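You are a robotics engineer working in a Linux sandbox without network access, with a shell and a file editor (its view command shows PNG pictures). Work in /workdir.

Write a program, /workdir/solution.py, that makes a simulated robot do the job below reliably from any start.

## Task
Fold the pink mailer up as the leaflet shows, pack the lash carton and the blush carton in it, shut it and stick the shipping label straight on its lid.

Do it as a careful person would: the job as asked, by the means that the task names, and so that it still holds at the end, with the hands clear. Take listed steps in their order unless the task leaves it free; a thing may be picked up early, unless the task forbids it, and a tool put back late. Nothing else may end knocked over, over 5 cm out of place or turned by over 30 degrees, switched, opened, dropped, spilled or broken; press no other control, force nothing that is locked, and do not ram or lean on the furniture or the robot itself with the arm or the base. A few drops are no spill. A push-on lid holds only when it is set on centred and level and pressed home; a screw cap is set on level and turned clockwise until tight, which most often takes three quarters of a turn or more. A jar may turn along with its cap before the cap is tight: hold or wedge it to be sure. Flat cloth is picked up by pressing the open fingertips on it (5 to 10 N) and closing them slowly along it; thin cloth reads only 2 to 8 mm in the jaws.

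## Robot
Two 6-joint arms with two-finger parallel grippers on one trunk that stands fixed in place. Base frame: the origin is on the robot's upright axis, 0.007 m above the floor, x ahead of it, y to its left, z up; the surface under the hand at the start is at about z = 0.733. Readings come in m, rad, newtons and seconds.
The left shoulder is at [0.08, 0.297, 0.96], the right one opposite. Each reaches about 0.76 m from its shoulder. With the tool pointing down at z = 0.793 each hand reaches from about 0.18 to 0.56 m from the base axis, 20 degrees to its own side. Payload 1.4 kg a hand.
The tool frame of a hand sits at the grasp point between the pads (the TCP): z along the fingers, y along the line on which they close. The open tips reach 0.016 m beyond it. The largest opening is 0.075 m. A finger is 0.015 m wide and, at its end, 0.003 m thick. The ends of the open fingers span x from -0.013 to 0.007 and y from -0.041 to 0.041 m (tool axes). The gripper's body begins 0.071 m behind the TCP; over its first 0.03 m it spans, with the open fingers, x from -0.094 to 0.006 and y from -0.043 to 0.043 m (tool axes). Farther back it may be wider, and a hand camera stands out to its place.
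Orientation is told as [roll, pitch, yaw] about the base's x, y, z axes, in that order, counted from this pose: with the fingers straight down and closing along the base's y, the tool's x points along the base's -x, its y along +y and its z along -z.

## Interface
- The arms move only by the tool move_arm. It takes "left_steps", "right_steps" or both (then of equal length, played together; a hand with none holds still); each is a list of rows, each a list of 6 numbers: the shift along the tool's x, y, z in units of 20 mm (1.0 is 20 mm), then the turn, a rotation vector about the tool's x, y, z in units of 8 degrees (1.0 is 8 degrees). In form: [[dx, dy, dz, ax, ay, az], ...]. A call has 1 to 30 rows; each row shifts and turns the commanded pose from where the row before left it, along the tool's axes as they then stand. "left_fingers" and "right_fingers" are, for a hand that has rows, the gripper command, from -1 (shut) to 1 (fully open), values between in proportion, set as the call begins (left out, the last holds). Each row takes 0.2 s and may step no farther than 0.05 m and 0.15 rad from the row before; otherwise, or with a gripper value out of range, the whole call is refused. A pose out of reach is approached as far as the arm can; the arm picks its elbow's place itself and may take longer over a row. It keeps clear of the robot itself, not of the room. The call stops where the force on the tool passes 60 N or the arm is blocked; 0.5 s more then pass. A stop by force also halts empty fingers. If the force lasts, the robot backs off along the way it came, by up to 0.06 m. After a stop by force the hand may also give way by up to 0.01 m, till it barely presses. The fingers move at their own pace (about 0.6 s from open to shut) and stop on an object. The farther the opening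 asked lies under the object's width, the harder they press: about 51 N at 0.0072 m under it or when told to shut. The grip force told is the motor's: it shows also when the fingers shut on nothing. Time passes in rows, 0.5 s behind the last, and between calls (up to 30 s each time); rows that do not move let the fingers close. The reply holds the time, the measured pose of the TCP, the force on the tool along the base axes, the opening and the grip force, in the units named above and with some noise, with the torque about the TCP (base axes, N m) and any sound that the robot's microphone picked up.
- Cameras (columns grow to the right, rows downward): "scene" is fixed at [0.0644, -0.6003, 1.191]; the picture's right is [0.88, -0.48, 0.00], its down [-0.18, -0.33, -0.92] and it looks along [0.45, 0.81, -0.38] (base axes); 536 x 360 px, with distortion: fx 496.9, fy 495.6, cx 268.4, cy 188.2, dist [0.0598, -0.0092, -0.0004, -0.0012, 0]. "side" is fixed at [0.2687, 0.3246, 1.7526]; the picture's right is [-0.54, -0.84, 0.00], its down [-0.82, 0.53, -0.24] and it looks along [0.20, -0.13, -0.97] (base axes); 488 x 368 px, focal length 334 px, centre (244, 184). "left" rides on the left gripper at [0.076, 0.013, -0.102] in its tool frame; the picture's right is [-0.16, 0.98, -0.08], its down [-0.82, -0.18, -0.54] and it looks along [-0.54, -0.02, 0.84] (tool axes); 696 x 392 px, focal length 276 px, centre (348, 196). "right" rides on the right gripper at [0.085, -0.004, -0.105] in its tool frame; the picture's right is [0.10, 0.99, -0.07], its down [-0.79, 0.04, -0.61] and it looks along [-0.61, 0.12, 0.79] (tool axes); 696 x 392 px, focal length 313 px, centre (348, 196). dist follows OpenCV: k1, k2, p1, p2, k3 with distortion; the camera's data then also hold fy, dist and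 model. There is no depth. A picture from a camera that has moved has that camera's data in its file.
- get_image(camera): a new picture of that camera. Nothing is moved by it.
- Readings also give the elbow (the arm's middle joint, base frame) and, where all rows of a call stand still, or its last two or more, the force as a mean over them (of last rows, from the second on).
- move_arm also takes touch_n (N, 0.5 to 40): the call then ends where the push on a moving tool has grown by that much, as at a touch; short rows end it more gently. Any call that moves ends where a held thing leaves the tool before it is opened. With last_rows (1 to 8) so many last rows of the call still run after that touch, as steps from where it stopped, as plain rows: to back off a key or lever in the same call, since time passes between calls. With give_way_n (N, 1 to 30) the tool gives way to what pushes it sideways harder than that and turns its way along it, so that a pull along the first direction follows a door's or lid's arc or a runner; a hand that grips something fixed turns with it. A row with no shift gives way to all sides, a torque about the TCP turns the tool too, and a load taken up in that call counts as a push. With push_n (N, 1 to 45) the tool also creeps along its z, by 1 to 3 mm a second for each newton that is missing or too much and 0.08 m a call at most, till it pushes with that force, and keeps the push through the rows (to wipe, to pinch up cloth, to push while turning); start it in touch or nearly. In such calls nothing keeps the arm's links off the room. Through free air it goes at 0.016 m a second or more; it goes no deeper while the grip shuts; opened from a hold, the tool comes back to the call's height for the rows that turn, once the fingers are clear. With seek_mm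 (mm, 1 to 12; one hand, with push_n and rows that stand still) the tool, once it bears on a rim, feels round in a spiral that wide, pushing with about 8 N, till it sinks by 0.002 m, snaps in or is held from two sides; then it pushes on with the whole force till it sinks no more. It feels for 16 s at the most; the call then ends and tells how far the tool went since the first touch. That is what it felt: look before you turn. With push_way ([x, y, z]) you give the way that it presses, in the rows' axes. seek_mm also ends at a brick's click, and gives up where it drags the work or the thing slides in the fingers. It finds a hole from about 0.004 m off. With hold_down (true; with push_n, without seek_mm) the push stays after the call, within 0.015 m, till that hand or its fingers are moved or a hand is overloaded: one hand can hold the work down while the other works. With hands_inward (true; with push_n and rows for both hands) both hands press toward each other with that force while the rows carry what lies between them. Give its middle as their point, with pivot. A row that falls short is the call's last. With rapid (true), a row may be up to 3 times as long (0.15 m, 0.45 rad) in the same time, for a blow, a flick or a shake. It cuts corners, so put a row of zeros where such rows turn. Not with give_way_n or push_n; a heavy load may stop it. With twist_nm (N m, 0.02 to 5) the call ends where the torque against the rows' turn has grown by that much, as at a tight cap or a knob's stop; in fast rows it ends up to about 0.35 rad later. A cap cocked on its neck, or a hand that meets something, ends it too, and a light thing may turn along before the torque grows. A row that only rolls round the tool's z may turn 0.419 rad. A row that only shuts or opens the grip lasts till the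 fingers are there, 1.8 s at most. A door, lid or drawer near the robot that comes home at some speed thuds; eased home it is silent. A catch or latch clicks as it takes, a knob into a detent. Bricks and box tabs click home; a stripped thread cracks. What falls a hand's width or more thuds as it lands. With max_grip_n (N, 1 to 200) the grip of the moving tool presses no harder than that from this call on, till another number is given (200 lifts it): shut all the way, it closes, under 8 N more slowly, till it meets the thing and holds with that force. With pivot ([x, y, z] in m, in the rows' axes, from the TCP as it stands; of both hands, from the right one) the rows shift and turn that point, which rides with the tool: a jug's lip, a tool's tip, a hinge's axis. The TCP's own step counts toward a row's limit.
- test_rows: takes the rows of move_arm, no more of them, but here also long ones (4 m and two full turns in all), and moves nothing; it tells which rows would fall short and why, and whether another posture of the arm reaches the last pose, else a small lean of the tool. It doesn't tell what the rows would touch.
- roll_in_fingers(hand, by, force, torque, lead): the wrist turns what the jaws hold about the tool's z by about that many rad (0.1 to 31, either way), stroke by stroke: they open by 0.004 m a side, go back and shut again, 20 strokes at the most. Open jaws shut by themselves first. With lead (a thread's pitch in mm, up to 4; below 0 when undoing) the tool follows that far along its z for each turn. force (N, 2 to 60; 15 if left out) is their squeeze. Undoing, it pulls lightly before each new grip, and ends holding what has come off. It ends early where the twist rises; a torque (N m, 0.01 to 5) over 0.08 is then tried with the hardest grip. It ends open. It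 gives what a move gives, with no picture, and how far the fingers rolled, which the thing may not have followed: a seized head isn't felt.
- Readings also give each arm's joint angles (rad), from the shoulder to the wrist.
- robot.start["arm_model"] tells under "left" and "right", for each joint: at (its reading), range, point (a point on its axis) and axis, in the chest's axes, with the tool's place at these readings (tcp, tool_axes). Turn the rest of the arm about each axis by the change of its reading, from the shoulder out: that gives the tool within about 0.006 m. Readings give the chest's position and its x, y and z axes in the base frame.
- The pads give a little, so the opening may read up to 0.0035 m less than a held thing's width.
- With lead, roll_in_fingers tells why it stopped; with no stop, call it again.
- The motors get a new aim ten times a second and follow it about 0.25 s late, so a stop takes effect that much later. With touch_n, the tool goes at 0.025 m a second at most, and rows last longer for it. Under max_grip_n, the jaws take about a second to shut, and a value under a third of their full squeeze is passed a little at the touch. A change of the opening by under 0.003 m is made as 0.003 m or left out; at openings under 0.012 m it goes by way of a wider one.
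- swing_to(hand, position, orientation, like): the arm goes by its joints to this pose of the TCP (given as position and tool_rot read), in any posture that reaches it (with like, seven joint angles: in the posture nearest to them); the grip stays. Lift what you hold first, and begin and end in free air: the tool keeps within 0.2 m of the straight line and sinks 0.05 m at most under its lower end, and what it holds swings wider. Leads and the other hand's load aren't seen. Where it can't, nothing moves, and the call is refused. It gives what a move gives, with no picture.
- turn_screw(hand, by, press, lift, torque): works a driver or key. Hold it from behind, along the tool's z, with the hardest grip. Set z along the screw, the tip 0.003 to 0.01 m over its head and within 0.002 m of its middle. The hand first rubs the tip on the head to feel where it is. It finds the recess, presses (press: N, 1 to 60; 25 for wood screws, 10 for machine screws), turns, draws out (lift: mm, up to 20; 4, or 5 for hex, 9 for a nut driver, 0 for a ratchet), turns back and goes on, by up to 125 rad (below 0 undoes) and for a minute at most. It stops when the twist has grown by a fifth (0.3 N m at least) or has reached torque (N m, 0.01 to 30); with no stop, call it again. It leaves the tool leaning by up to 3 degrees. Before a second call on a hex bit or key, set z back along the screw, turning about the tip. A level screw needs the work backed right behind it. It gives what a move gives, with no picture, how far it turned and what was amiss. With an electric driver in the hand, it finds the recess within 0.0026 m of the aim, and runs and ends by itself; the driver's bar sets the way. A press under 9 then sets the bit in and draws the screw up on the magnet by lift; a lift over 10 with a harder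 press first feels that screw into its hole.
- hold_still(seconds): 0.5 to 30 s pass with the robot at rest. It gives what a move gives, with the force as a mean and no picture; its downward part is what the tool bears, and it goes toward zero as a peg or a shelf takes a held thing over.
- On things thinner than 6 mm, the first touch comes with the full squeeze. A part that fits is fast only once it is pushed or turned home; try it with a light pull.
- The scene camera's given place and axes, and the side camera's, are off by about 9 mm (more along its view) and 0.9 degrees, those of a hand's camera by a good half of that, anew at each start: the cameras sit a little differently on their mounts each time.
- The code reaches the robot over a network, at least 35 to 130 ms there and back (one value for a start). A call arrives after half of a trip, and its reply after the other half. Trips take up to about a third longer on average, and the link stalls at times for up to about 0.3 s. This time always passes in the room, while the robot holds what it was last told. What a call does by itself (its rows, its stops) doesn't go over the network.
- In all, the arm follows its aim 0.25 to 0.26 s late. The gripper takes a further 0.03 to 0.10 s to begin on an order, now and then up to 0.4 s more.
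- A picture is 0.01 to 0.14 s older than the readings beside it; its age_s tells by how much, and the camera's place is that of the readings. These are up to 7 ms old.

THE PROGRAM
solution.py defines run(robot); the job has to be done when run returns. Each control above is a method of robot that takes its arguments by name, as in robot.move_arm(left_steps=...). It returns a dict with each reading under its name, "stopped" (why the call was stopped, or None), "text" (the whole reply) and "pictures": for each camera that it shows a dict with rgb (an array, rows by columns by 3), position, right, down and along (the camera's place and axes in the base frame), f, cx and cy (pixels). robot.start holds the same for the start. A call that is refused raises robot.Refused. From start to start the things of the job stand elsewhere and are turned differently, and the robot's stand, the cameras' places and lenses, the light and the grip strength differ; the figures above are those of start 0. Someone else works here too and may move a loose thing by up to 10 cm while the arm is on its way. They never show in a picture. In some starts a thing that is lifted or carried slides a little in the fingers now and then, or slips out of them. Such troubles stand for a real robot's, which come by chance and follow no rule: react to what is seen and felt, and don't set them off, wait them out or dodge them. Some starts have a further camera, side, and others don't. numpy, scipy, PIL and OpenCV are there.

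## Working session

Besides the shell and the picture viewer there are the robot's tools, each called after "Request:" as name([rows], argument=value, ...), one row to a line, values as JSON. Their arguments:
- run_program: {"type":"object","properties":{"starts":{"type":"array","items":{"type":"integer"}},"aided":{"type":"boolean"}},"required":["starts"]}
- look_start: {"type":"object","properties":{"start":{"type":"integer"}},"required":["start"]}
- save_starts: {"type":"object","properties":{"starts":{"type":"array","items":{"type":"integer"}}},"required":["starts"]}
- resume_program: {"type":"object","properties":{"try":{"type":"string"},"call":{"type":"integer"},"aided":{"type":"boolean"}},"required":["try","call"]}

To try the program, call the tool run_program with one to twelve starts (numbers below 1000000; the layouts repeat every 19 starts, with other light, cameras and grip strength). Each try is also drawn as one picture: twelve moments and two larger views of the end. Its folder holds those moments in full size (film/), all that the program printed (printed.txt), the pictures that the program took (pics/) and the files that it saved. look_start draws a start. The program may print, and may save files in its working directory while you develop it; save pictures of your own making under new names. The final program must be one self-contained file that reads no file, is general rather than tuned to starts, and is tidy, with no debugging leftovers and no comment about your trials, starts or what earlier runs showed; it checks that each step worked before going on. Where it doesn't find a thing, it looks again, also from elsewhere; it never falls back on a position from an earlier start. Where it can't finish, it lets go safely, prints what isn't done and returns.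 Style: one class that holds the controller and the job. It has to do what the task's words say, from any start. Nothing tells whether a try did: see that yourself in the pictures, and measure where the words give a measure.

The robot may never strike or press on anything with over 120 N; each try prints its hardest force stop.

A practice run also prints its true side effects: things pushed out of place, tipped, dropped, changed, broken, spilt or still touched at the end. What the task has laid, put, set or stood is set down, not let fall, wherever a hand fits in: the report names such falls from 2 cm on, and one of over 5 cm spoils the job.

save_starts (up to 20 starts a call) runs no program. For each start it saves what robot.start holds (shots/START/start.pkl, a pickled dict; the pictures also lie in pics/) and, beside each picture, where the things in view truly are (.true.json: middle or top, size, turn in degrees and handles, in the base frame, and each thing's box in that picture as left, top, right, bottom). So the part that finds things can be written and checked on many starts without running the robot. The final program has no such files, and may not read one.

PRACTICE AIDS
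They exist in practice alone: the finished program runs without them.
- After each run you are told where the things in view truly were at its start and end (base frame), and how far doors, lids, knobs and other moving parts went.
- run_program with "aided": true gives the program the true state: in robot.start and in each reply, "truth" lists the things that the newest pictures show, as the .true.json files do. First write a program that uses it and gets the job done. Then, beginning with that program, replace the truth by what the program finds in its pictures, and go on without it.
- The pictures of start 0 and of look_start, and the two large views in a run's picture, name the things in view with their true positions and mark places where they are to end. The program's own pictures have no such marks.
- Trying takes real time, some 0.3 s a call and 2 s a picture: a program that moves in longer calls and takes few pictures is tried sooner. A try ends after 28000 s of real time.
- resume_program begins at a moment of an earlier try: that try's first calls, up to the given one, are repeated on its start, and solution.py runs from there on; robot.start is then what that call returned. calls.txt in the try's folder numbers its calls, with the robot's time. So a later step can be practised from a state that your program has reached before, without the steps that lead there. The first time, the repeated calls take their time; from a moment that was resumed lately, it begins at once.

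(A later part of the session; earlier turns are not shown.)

```bash
cd /workdir && sed -i 's/status(self, "down", "left", "right"); snap(self, "l")/status(self, "down", "left", "right"); contacts(self)/' src/e_fold.py; sed -i "s/if f\[0\]>.2 and a\[1\]!='.'/if f[0]>.2 and (a[1]!='.' or 1)/" dev/devlib.py; ./m.sh front n=9 k=1 nokeep=1 | sed -n 8p; python3 rep.py front n=9 k=1 nokeep=1 | sed -n 9p | tr -s ' ' | cut -c1-1200; sed -n '110,150p' rep.py | grep -n "force" | cut -c1-400
```

```text
[8 91.8] down l[-6 10 10] F[-1 1 13] w2.9 r[-6 -9 4] F[ 1 -3 8] w2.5 box[ -8 -11 2] 2 tilt1 bw=72 fw=71 lbe=18 lfe=11 llw=8 l=37 | L.pad>lid:6
 floor/table[-108. 42. -0.][ 0.2 -0.3 1.2] left outer/table[-108. 44. -0.][ 0.1 -0.2 0.7] left outer/table[-104. -72. -0.][ 0.9 -2.2 7.4] R.pad/front[ 35. -74. 33.][-1. 19.5 5.4] R.pad/front[ 44. -72. 28.][-0.3 18.6 6.3] R.pad/front[ 52. -87. 63.][-3.6 -9.6 -1.8] R.pad/front[ 64. -84. 57.][ -2.9 -10.5 -1. ] L.pad/left wing[-110. 26. 154.][10.1 -8.2 -1.4] L.pad/left wing[-132. 28. 147.][ 0.4 8.7 -0.1]
13:                        elif len(pads.get((h,p),()))==2 and not d.eq_active[e] and d.actuator_force[8*(h=='right')+6]<-24 and d.qpos[s.qa[h]+6]<.0016:
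20:            J=np.c_[S.joint_torques(F,F[6][:3,3],np.eye(3))/1e3,[f[:3,a] for f,a in zip(F,S.AXES)]]; w=-np.linalg.lstsq(J,d.actuator_force[8*i:8*i+6],rcond=1e-2)[0]
21:            r[h+'_wrist_force']=w[:3]; r[h+'_torque']=w[3:]; r[h+'_gripper_width']=max(0,q[6]+q[7]); r[h+'_finger_force']=-d.actuator_force[8*i+6]
29:            if max_grip_n: i=8*(h=='right')+6; s.m.actuator_forcerange[i:i+2,0]=-min(25,max_grip_n); s.m.dof_damping[s.m.jnt_dofadr[s.m.actuator_trnid[i:i+2,0]]]=min(300,20*max_grip_n)
```

```bash
cd /workdir && cat >> dev/devlib.py <<'E'
def moments(j):
    r=j.robot.rep; d=r.d; m=r.m
    dprint({k:(round(d.qfrc_passive[m.jnt_dofadr[r.j[i]]],2),round(d.qpos[r.q[i]]/DEG),round(r.peak[i]/DEG)) for i,k in enumerate(r.names) if k in('back','lid','front','left wing')})
    for i,h in enumerate(SIDE): dprint(h,j.read_joints(h)/DEG,np.round(d.actuator_force[8*i:8*i+6]*10),j.trim[h]/DEG)
E
sed -i 's/; contacts(self)/; moments(self)/' src/e_fold.py;  ./m.sh front n=9 k=1 nokeep=1 | sed -n 8,11p | sed 's/np.float64//g'; sed -n '118,126p' rep.py | cut -c1-500
```

```text
[8 91.8] down l[-6 10 10] F[-1 1 13] w2.9 r[-6 -9 4] F[ 1 -3 8] w2.5 box[ -8 -11 2] 2 tilt1 bw=72 fw=71 lbe=18 lfe=11 llw=8 l=37 | L.pad>lid:6
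{'front': ((-0.03), 71, 125), 'back': ((-0.09), 72, 101), 'lid': ((-0.18), 37, 37), 'left wing': ((-0.04), 8, 13)}
left [  0.2  15.   38.4 -88.8 -55.2 -66.8] [-4. 42. 36. 10. -1.  4.] [ 0.2  0.3 -0.3  0.8  0.3 -0.3]
right [ 48.5  30.   32.5 -96.7   9.8  48.2] [-9. 24.  7. -2. -6. -2.] [ 0.2  0.2  0.2 -0.2  0.1 -0.1]
                for h in S.SIDE:
                    for p in S.PANELS:
                        e=m.equality(f'{h}>{p}').id
                        if s.grip[h]>.01: d.eq_active[e]=0
                        elif len(pads.get((h,p),()))==2 and not d.eq_active[e] and d.actuator_force[8*(h=='right')+6]<-24 and d.qpos[s.qa[h]+6]<.0016:
                            G=S.invert(s.frame(h))@s.frame(p); m.eq_data[e,:10]=np.r_[0,0,0,G[:3,3]/1e3,np.roll(S.Rotation.from_matrix(G[:3,:3]).as_quat(),1)]; d.eq_active[e]=1
    def frame(s,name): b=s.d.body(name); return S.pose(b.xpos*1e3,b.xmat.reshape(3,3))
    def reply(s,text=''):
        d=s.d; r=dict(stopped=None,text=text,time=round(d.time,1),pictures={})
```

```bash
cd /workdir && python3 - <<'E'
p='src/e_fold.py'; s=open(p).read()
a=s.index("        wing = lambda angle, pull, press"); b=s.index("    def take_lid")
s=s[:a]+'''        def wing(angle, pull, press, lift=0, tilt=0, ahead=0, out=0):
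            return lid(angle, (0, -pull, -press), depth - out, lift, tilt, 30, 11, wall=angle + ahead, up=higher)
        higher = 10
        self.move(left=[wing(94, 3, 1, 10, 45), wing(100, 3.5, 2.5, 6, 22), wing(104, 3.5, 3)],
                  right=[wall(angle, (0, O('rd', 2.5), up), lift=z) for angle, up, z in ((78, 1, 12), (76, 2, 8), (70, -2, 0))]); status(self, "down", "left", "right")
        while higher > -10 and self.lag("left")[2] < 4:
            higher -= 5
            self.move(left=[wing(104, 3.5, 3)])
        higher += self.lag("left")[2] - 2; status(self, f"seated {higher:.0f}", "left", "right")
        self.move(left=[wing(116, 3.5, 4, ahead=4), wing(O('top', 128), 3, 5, ahead=8)], right=[wall(angle, (0, 2, -5)) for angle in (58, 52)]); status(self, "over", "left", "right"); snap(self, "l r")
        self.note(self.robot.hold_still(seconds=5))
        self.move(left=[wing(118, 1, 3), wing(100, 0, 2), wing(82, 0, 1)], right=[wall(angle, (0, 0, -5)) for angle in (54, 62, 66)]); status(self, "back", "left", "right")
        self.move(fingers={"left": 30}, left=[wing(82, 0, 0, out=out) for out in (0, 0, 15)])

'''+s[b:]
s=s.replace("rake=0, gap=0, wall=None, at=None):","rake=0, gap=0, wall=None, up=0):").replace("(-96, 184, CARD / 2) + depth * along, along, (0, -1, 0), push, (0, 0, gap / 2), frame, at)","(-96, 184 + up, CARD / 2) + depth * along, along, (0, -1, 0), push, (0, 0, gap / 2), frame)")
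s=s.replace('''    def shifted(self''','''    def lag(self, hand):
        """How far a hand's fingertips are from their goal, along the base's axes."""
        return (self.tip(hand) - self.goal[hand][0])[:3, 3]

    def shifted(self''')
open(p,'w').write(s)
E
./m.sh front n=9 k=12 | ./f.sh | tail -n +7
```

```text
[7 90.3] lid l[-4 0 -3] w3.0 r[-2 -7 -4] w2.5 box[ -3 -34 51] 1 tilt50 bw=42 fw=125 llw=9 low=-3 | 
[8 91.8] down l[-4 0 5] w2.9 r[-5 -3 5] w2.5 box[-6 -4 2] 2 tilt1 bw=94 fw=70 llw=8 l=12 | 
[8 91.8] seated 13 l[-4 0 5] w2.9 r[-5 -3 5] w2.5 box[-6 -4 2] 2 tilt1 bw=94 fw=70 llw=8 l=12 | 
[9 93.1] over l[-3 14 10] w3.0 r[-8 -6 1] w2.4 box[-8 -5 0] -0 bw=106 fw=53 llw=9 l=29 | 
[11 100.2] back l[-3 6 -1] w2.9 r[-8 0 1] w2.4 box[-7 1 0] -1 bw=72 fw=65 llw=10 l=15 | 
[15 102.8] deep l[-4 -3 2] w30.0 bw=57 fw=66 l=10 | 
[16 103.7] grip l[-4 -3 0] w0.0 bw=56 fw=66 l=10 | 
[19 110.0] hold l[-33 -13 -50] w0.0 box[61 4 -0] 2 bw=56 fw=64 l=9 BENT{'l': 2} | 
[22 112.3] by r[ 3 -3 -1] w0.0 bw=56 fw=64 l=9 | 
[23 114.6] 10 r[ 15 18 -20] w0.0 box[-7 84 -0] 14 bw=51 fw=65 l=8 | 
[24 115.5] 18 r[ 26 19 -29] w0.0 box[-7 89 -0] 15 bw=51 fw=66 l=8 | R.fing>front:2 
[25 116.4] 26 r[ 26 17 -26] w0.0 box[-7 89 0] 15 bw=51 fw=66 l=8 | R.fin>front:0
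[26 122.4] held r[ 26 17 -26] w0.0 box[-8 89 -0] 15 bw=51 fw=66 l=8 | R.fin>front:0
[27 124.9] off r[ 2 -2 -4] w0.0 box[-8 89 -0] 15 bw=51 fw=66 l=8 | 
command:455 <move:488 <fold_ear:1148 <<lambda>:1570 <until:1564 <<lambda>:1570 <<lambda>:1582 <experiment:1616 RuntimeError("the right hand can't reach [617. -60. 819.]")
took 7 s
```

```bash
cd /workdir && sed -i 's/status(self, "over", "left", "right"); snap(self, "l r")/status(self, "over", "left", "right"); moments(self); contacts(self)/' src/e_fold.py;  ./m.sh front n=9 k=1 nokeep=1 | sed -n 10,13p | sed 's/np.float64//g';  python3 rep.py front n=9 k=1 nokeep=1 | sed -n 14p | tr -s ' ' | cut -c1-700
```

```text
[9 93.1] over l[-3 14 10] F[ 0 4 12] w3.0 r[-8 -6 1] F[-1 -2 8] w2.4 box[-8 -5 0] -0 bw=106 fw=53 lbe=17 lfe=11 llw=9 l=29 | 
{'front': ((0.02), 53, 125), 'back': ((-0.17), 106, 106), 'lid': ((-0.17), 29, 29), 'left wing': ((-0.05), 9, 13)}
left [  -1.    15.1   72.7 -147.8  -54.1  -68.5] [ 0. 31. 32. 15. -2.  7.] [ 0.2  0.3 -0.3  0.8  0.3 -0.3]
right [  55.6   32.7   45.6 -124.5   -5.6   49.7] [-8. 25. 14.  5. -3.  1.] [ 0.2  0.2  0.2 -0.2  0.1 -0.1]
 floor/table[ 90. -62. -0.][ 0. -0.2 0.5] left outer/table[-170. -62. -0.][ 0.5 -0.4 4.1] left top/table[-170. -57. -0.][ 0.6 -0.3 2.7] left top/table[-169. 50. -0.][ 0.7 -0. 2.2] left inner/table[-176. -57. -0.][0.1 0. 0.4] right outer/table[ 90. -63. -0.][ 0. -0.1 0.3] R.pad/front[ 38. -98. 53.][-1.3 8.1 9.1] R.pad/front[ 33. -79. 27.][-0.3 14.3 13.3] R.pad/front[ 62. -96. 45.][ -0.2 -17. -15.9] L.pad/left wing[-107. -38. 129.][ 16. -15.1 -14.9] L.pad/left wing[-104. -19. 114.][-6.5 15.1 15.6] L.pad/left wing[-129. -34. 123.][-3.7 3.3 4.5] left back ear/left outer[-152. 35. 3.][ -1.1 3.2 -12.8]
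```

```bash
cd /workdir
python3 - <<'E'
p='src/e_fold.py'; s=open(p).read()
a=s.index("        def wing(angle, pull, press"); b=s.index("    def take_lid")
s=s[:a]+'''        def bend(*steps):
            paths = {"left": [], "right": []}
            for front, lift, tilt, angle, pull, press in steps:
                push, at = np.array([0, -pull, -press]), (-25, 20, 70 + lift + 1.5 * tilt)
                paths["left"].append(lid(angle, push, depth, lift, tilt, 30, 11, at=at))
                paths["right"].append(wall(front, -push, lift=lift, at=at))
            self.move(**paths)
        P = O('P', 4.5)
        bend((76, 25, 35, 96, P, 2.5), (72, 38, 10, 104, P, 2.5), (66, 48, -12, O('top', 124), P, 1.5)); status(self, "over", "left", "right"); snap(self, "l r")
        self.note(self.robot.hold_still(seconds=5)); status(self, "held", "left", "right")
        bend((66, 25, -5, 100, 1, 0.5), (66, 0, 0, 82, 0, 0)); status(self, "back", "left", "right")
        self.move(fingers={"left": 30}, left=[lid(82, depth=depth - out, dip=30, rake=11) for out in (0, 0, 15)], right=[wall(66, (0, 0, -5))])

'''+s[b:]
s=s.replace("rake=0, gap=0, wall=None, up=0):","rake=0, gap=0, at=None):").replace("(-96, 184 + up, CARD / 2) + depth * along, along, (0, -1, 0), push, (0, 0, gap / 2), frame)","(-96, 184, CARD / 2) + depth * along, along, (0, -1, 0), push, (0, 0, gap / 2), frame, at)")
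s=s.replace('''        wall = angle if wall is None else wall
''','').replace('folded({"back": wall - tilt, "lid": angle - wall})["lid"]','folded({"back": angle - tilt})["lid"]')
s=s.replace("lean=30, draw=1 / 3):","lean=30, draw=1 / 3, at=None):").replace('''@ folded({"front": angle})["front"])

    def on_lid(''','''@ folded({"front": angle})["front"], at=at)

    def on_lid(''')
open(p,'w').write(s)
E
./b.sh 99; python3 sw.py front 'held|\] back|GUARD|GHOST' n=9 k=1 P=2.5,4.5,6.5 crease=.5,1
```

```text
2.5 .5 :: held l[3 -7 -7] w3.1 r[1 -2 -4] w2.4 box[4 -19 26] -0 tilt16 bw=134 fw=50 l=6 ; back l[3 6 12] w3.1 r[0 2 6] w2.4 box[3 5 5] -2 tilt3 bw=77 fw=64 l=11
2.5 1 :: held l[3 -21 -19] w0.0 r[-1 17 10] w2.4 box[2 1 36] -3 tilt22 bw=19 fw=40 ; back l[0 1 -2] w0.0 r[-6 -2 4] w2.4 box[-6 -1 2] -0 tilt1 bw=19 fw=64
4.5 .5 :: held l[4 -9 -7] w3.1 r[4 -2 -5] w2.4 box[6 -18 26] -0 tilt14 bw=136 fw=52 ; back l[3 6 12] w3.1 r[0 2 6] w2.4 box[3 5 5] -2 tilt3 bw=77 fw=64 l=10
4.5 1 :: held l[9 -40 -28] w0.0 r[-4 32 22] w2.4 box[-0 18 49] -4 tilt23 bw=17 fw=36 ; back l[0 -6 -2] w0.0 r[-5 6 5] w2.4 box[-4 9 2] -2 tilt2 bw=18 fw=62
6.5 .5 :: held l[8 -13 -4] w3.1 r[10 0 -9] w2.5 box[13 -15 30] -0 tilt8 bw=137 fw=61 l=-7 ; back l[3 6 12] w3.1 r[0 3 6] w2.4 box[3 6 5] -2 tilt3 bw=79 fw=64 l=9
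6.5 1 :: held l[14 -55 -33] w0.0 r[-3 44 30] w2.4 box[2 33 60] -6 tilt22 bw=17 fw=35 ; back l[-1 -4 1] w0.0 r[-5 6 5] w2.4 box[-3 9 2] -2 tilt2 bw=18 fw=62
```

```bash
cd /workdir && python3 - <<'E'
p='src/e_fold.py'; s=open(p).read()
a=s.index("    def raise_back_wall"); b=s.index("        self.grip(\"left\"); status(self, \"lid\"")
s=s[:a]+'''    def raise_back_wall(self):
        """Swings the blank up by a wing of its lid, pinches that wing and creases the back wall between both hands."""
        lid = lambda *a, **k: self.on_lid("left", *a, **k)
        wall = lambda *a, **k: self.on_front_wall("right", *a, **k)
        low = lambda x, y, z: self.near("left", (x, y, z), slant(53, 5), pad=(0, 0, 36))
        self.box = self.box @ pose((0, -30, 0))
        self.move(fingers={"left": 72}, speed=200, right=[wall(46)],
                  left=[self.shifted("left", (-20, 0, 40)), low(-190, 170, 70), low(-175, 185, 14)]); status(self, "by", "left")
        self.move(speed=100, left=[low(-96, O('y', 190), 14)]); status(self, "in", "left")
        for front, lift, tilt, angle, dip, rake, gap, away in (
                (46, 5, 8, 36, -4, 27, 24, 0), (50, 10, 22, 55, 10, 22, 6, 0), (54, 15, 37, 74, 22, 15, 6, 15), (56, 15, 48, 90, 30, 11, 6, 15)):
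            self.box, pull = self.box @ pose((0, away, 0)), 1.3 * slant(180 + angle, 90)
            self.move(fingers={"left": gap + 3}, left=[lid(angle, pull, 0, lift, tilt, dip, rake, gap)],
                      right=[wall(front, pull * O('rp', 0.3), lift=lift)]); status(self, "swung", "left", "right")
'''+s[b:]
s=s.replace("bend((76, 25, 35, 96, P, 2.5), (72, 38, 10, 104, P, 2.5), (66, 48, -12, O('top', 124), P, 1.5))","bend((62, 25, 30, 96, P, 2.5), (66, 38, 10, 104, P, 2.5), (66, 48, -12, O('top', 124), P, 1.5))")
s=s.replace("(66, 0, 0, 82, 0, 0))","(62, 0, 0, 80, 0, 0))")
open(p,'w').write(s)
E
./b.sh 99; DROP=' F\[.*?\]|\|.*| [lr](be|fe|iw|ow|wt|lw)=-?\d+| w\d\.\d' W=300 python3 sw.py front '\] lid|held|\] back|GUARD|GHOST' n=9 k=1 rp=0,.5 crease=.5,.7,1
```

```text
0 .5 :: lid l[-4 -2 -5] r[-2 -7 -3] box[-3 -31 51] 0 tilt49 bw=40 fw=105 ; held l[1 -6 -8] r[-1 -3 -3] box[-0 -20 31] 1 tilt11 bw=135 fw=55 ; back l[1 4 2] r[-3 3 5] box[-1 5 3] -1 tilt2 bw=79 fw=61 l=3
0 .7 :: lid l[-4 -3 -6] r[-4 -6 -1] box[-7 -31 55] 1 tilt49 bw=39 fw=105 ; held l[-2 -1 -5] r[-7 -4 -1] box[-6 -21 34] -0 tilt12 bw=135 fw=54 ; back l[1 1 -2] r[-3 2 4] box[-3 3 2] -0 tilt1 bw=79 fw=61 l=3
0 1 :: lid l[-5 -2 -6] r[-6 -5 1] box[-8 -30 58] 1 tilt50 bw=37 fw=106 ; held l[3 -4 -2] r[6 -9 -11] box[6 -26 34] 2 tilt5 bw=120 fw=68 ; back l[1 2 -1] r[-2 2 3] box[-2 3 5] -0 tilt3 bw=75 fw=64 l=3
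.5 .5 :: lid l[-5 -3 -5] r[-2 -12 -6] box[-4 -33 46] 1 tilt45 bw=43 fw=102 ; held l[0 -3 -6] r[-6 -2 0] box[-4 -20 28] -1 tilt18 bw=137 fw=48 l=4 ; back l[2 6 9] r[-1 4 6] box[1 6 5] -1 tilt3 bw=77 fw=60 l=8
.5 .7 :: lid l[-4 -3 -5] r[-5 -11 -4] box[-6 -34 49] 1 tilt46 bw=41 fw=103 ; held l[0 -3 -6] r[-5 -3 -1] box[-4 -21 29] 0 tilt16 bw=136 fw=50 l=3 ; back l[2 5 6] r[-1 4 5] box[0 6 4] -0 tilt2 bw=77 fw=61 l=6
.5 1 :: lid l[-4 -2 -6] r[-7 -10 -2] box[-9 -33 53] 1 tilt47 bw=38 fw=104 l=3 ; held l[0 -2 -4] r[-3 -5 -4] box[-2 -22 31] 0 tilt11 bw=131 fw=56 ; back l[1 2 1] r[-2 3 4] box[-1 4 2] 0 tilt1 bw=79 fw=61 l=3
```

```bash
cd /workdir && ls && wc -l src/*.py dev/*.py
```

```text
__pycache__
b.sh
build.sh
des.py
dev
dry.py
f.sh
feas.py
g.sh
geo.py
grid.py
h.sh
kin_t.py
l.sh
last.sh
lib.py
m.sh
mont.py
opt.py
pics
rep.py
runs
s.sh
shots
solution.py
src
st
start0
sw.py
t1.py
t10.py
t11.py
t12.py
t13.py
t14.py
t15.py
t16.py
t17.py
t18.py
t19.py
t2.py
t20.py
t21.py
t22.py
t23.py
t24.py
t25.py
t26.py
t27.py
t28.py
t29.py
t3.py
t30.py
t31.py
t32.py
t33.py
t34.py
t35.py
t36.py
t4.py
t40.py
t41.py
t42.py
t43.py
t44.py
t5.py
t50.py
t51.py
t52.py
t53.py
t6.py
t7.py
t8.py
t9.py
tab.py
v
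   383 src/a_head.py
   151 src/b_core.py
   139 src/c_calib.py
   183 src/c_see.py
    97 src/d_plan.py
   268 src/e_fold.py
    79 src/f_lid.py
    93 src/f_pack.py
    45 src/g_label.py
    58 dev/base0.py
    12 dev/chain.py
   104 dev/devlib.py
    15 dev/e1.py
    64 dev/e10.py
    30 dev/e11.py
    19 dev/e12.py
     6 dev/e13.py
    12 dev/e14.py
    21 dev/e15.py
     9 dev/e16.py
    24 dev/e17.py
    20 dev/e18.py
    21 dev/e19.py
    20 dev/e2.py
     4 dev/e20.py
    10 dev/e21.py
    16 dev/e22.py
    37 dev/e3.py
    29 dev/e4.py
    27 dev/e5.py
    17 dev/e6.py
    23 dev/e7.py
    27 dev/e8.py
    19 dev/e9.py
   201 dev/e_fold_old.py
   208 dev/e_fold_v2.py
   227 dev/e_fold_v3.py
    29 dev/kin.py
     1 dev/none.py
    57 dev/vis0.py
     9 dev/x.py
  2814 total
```

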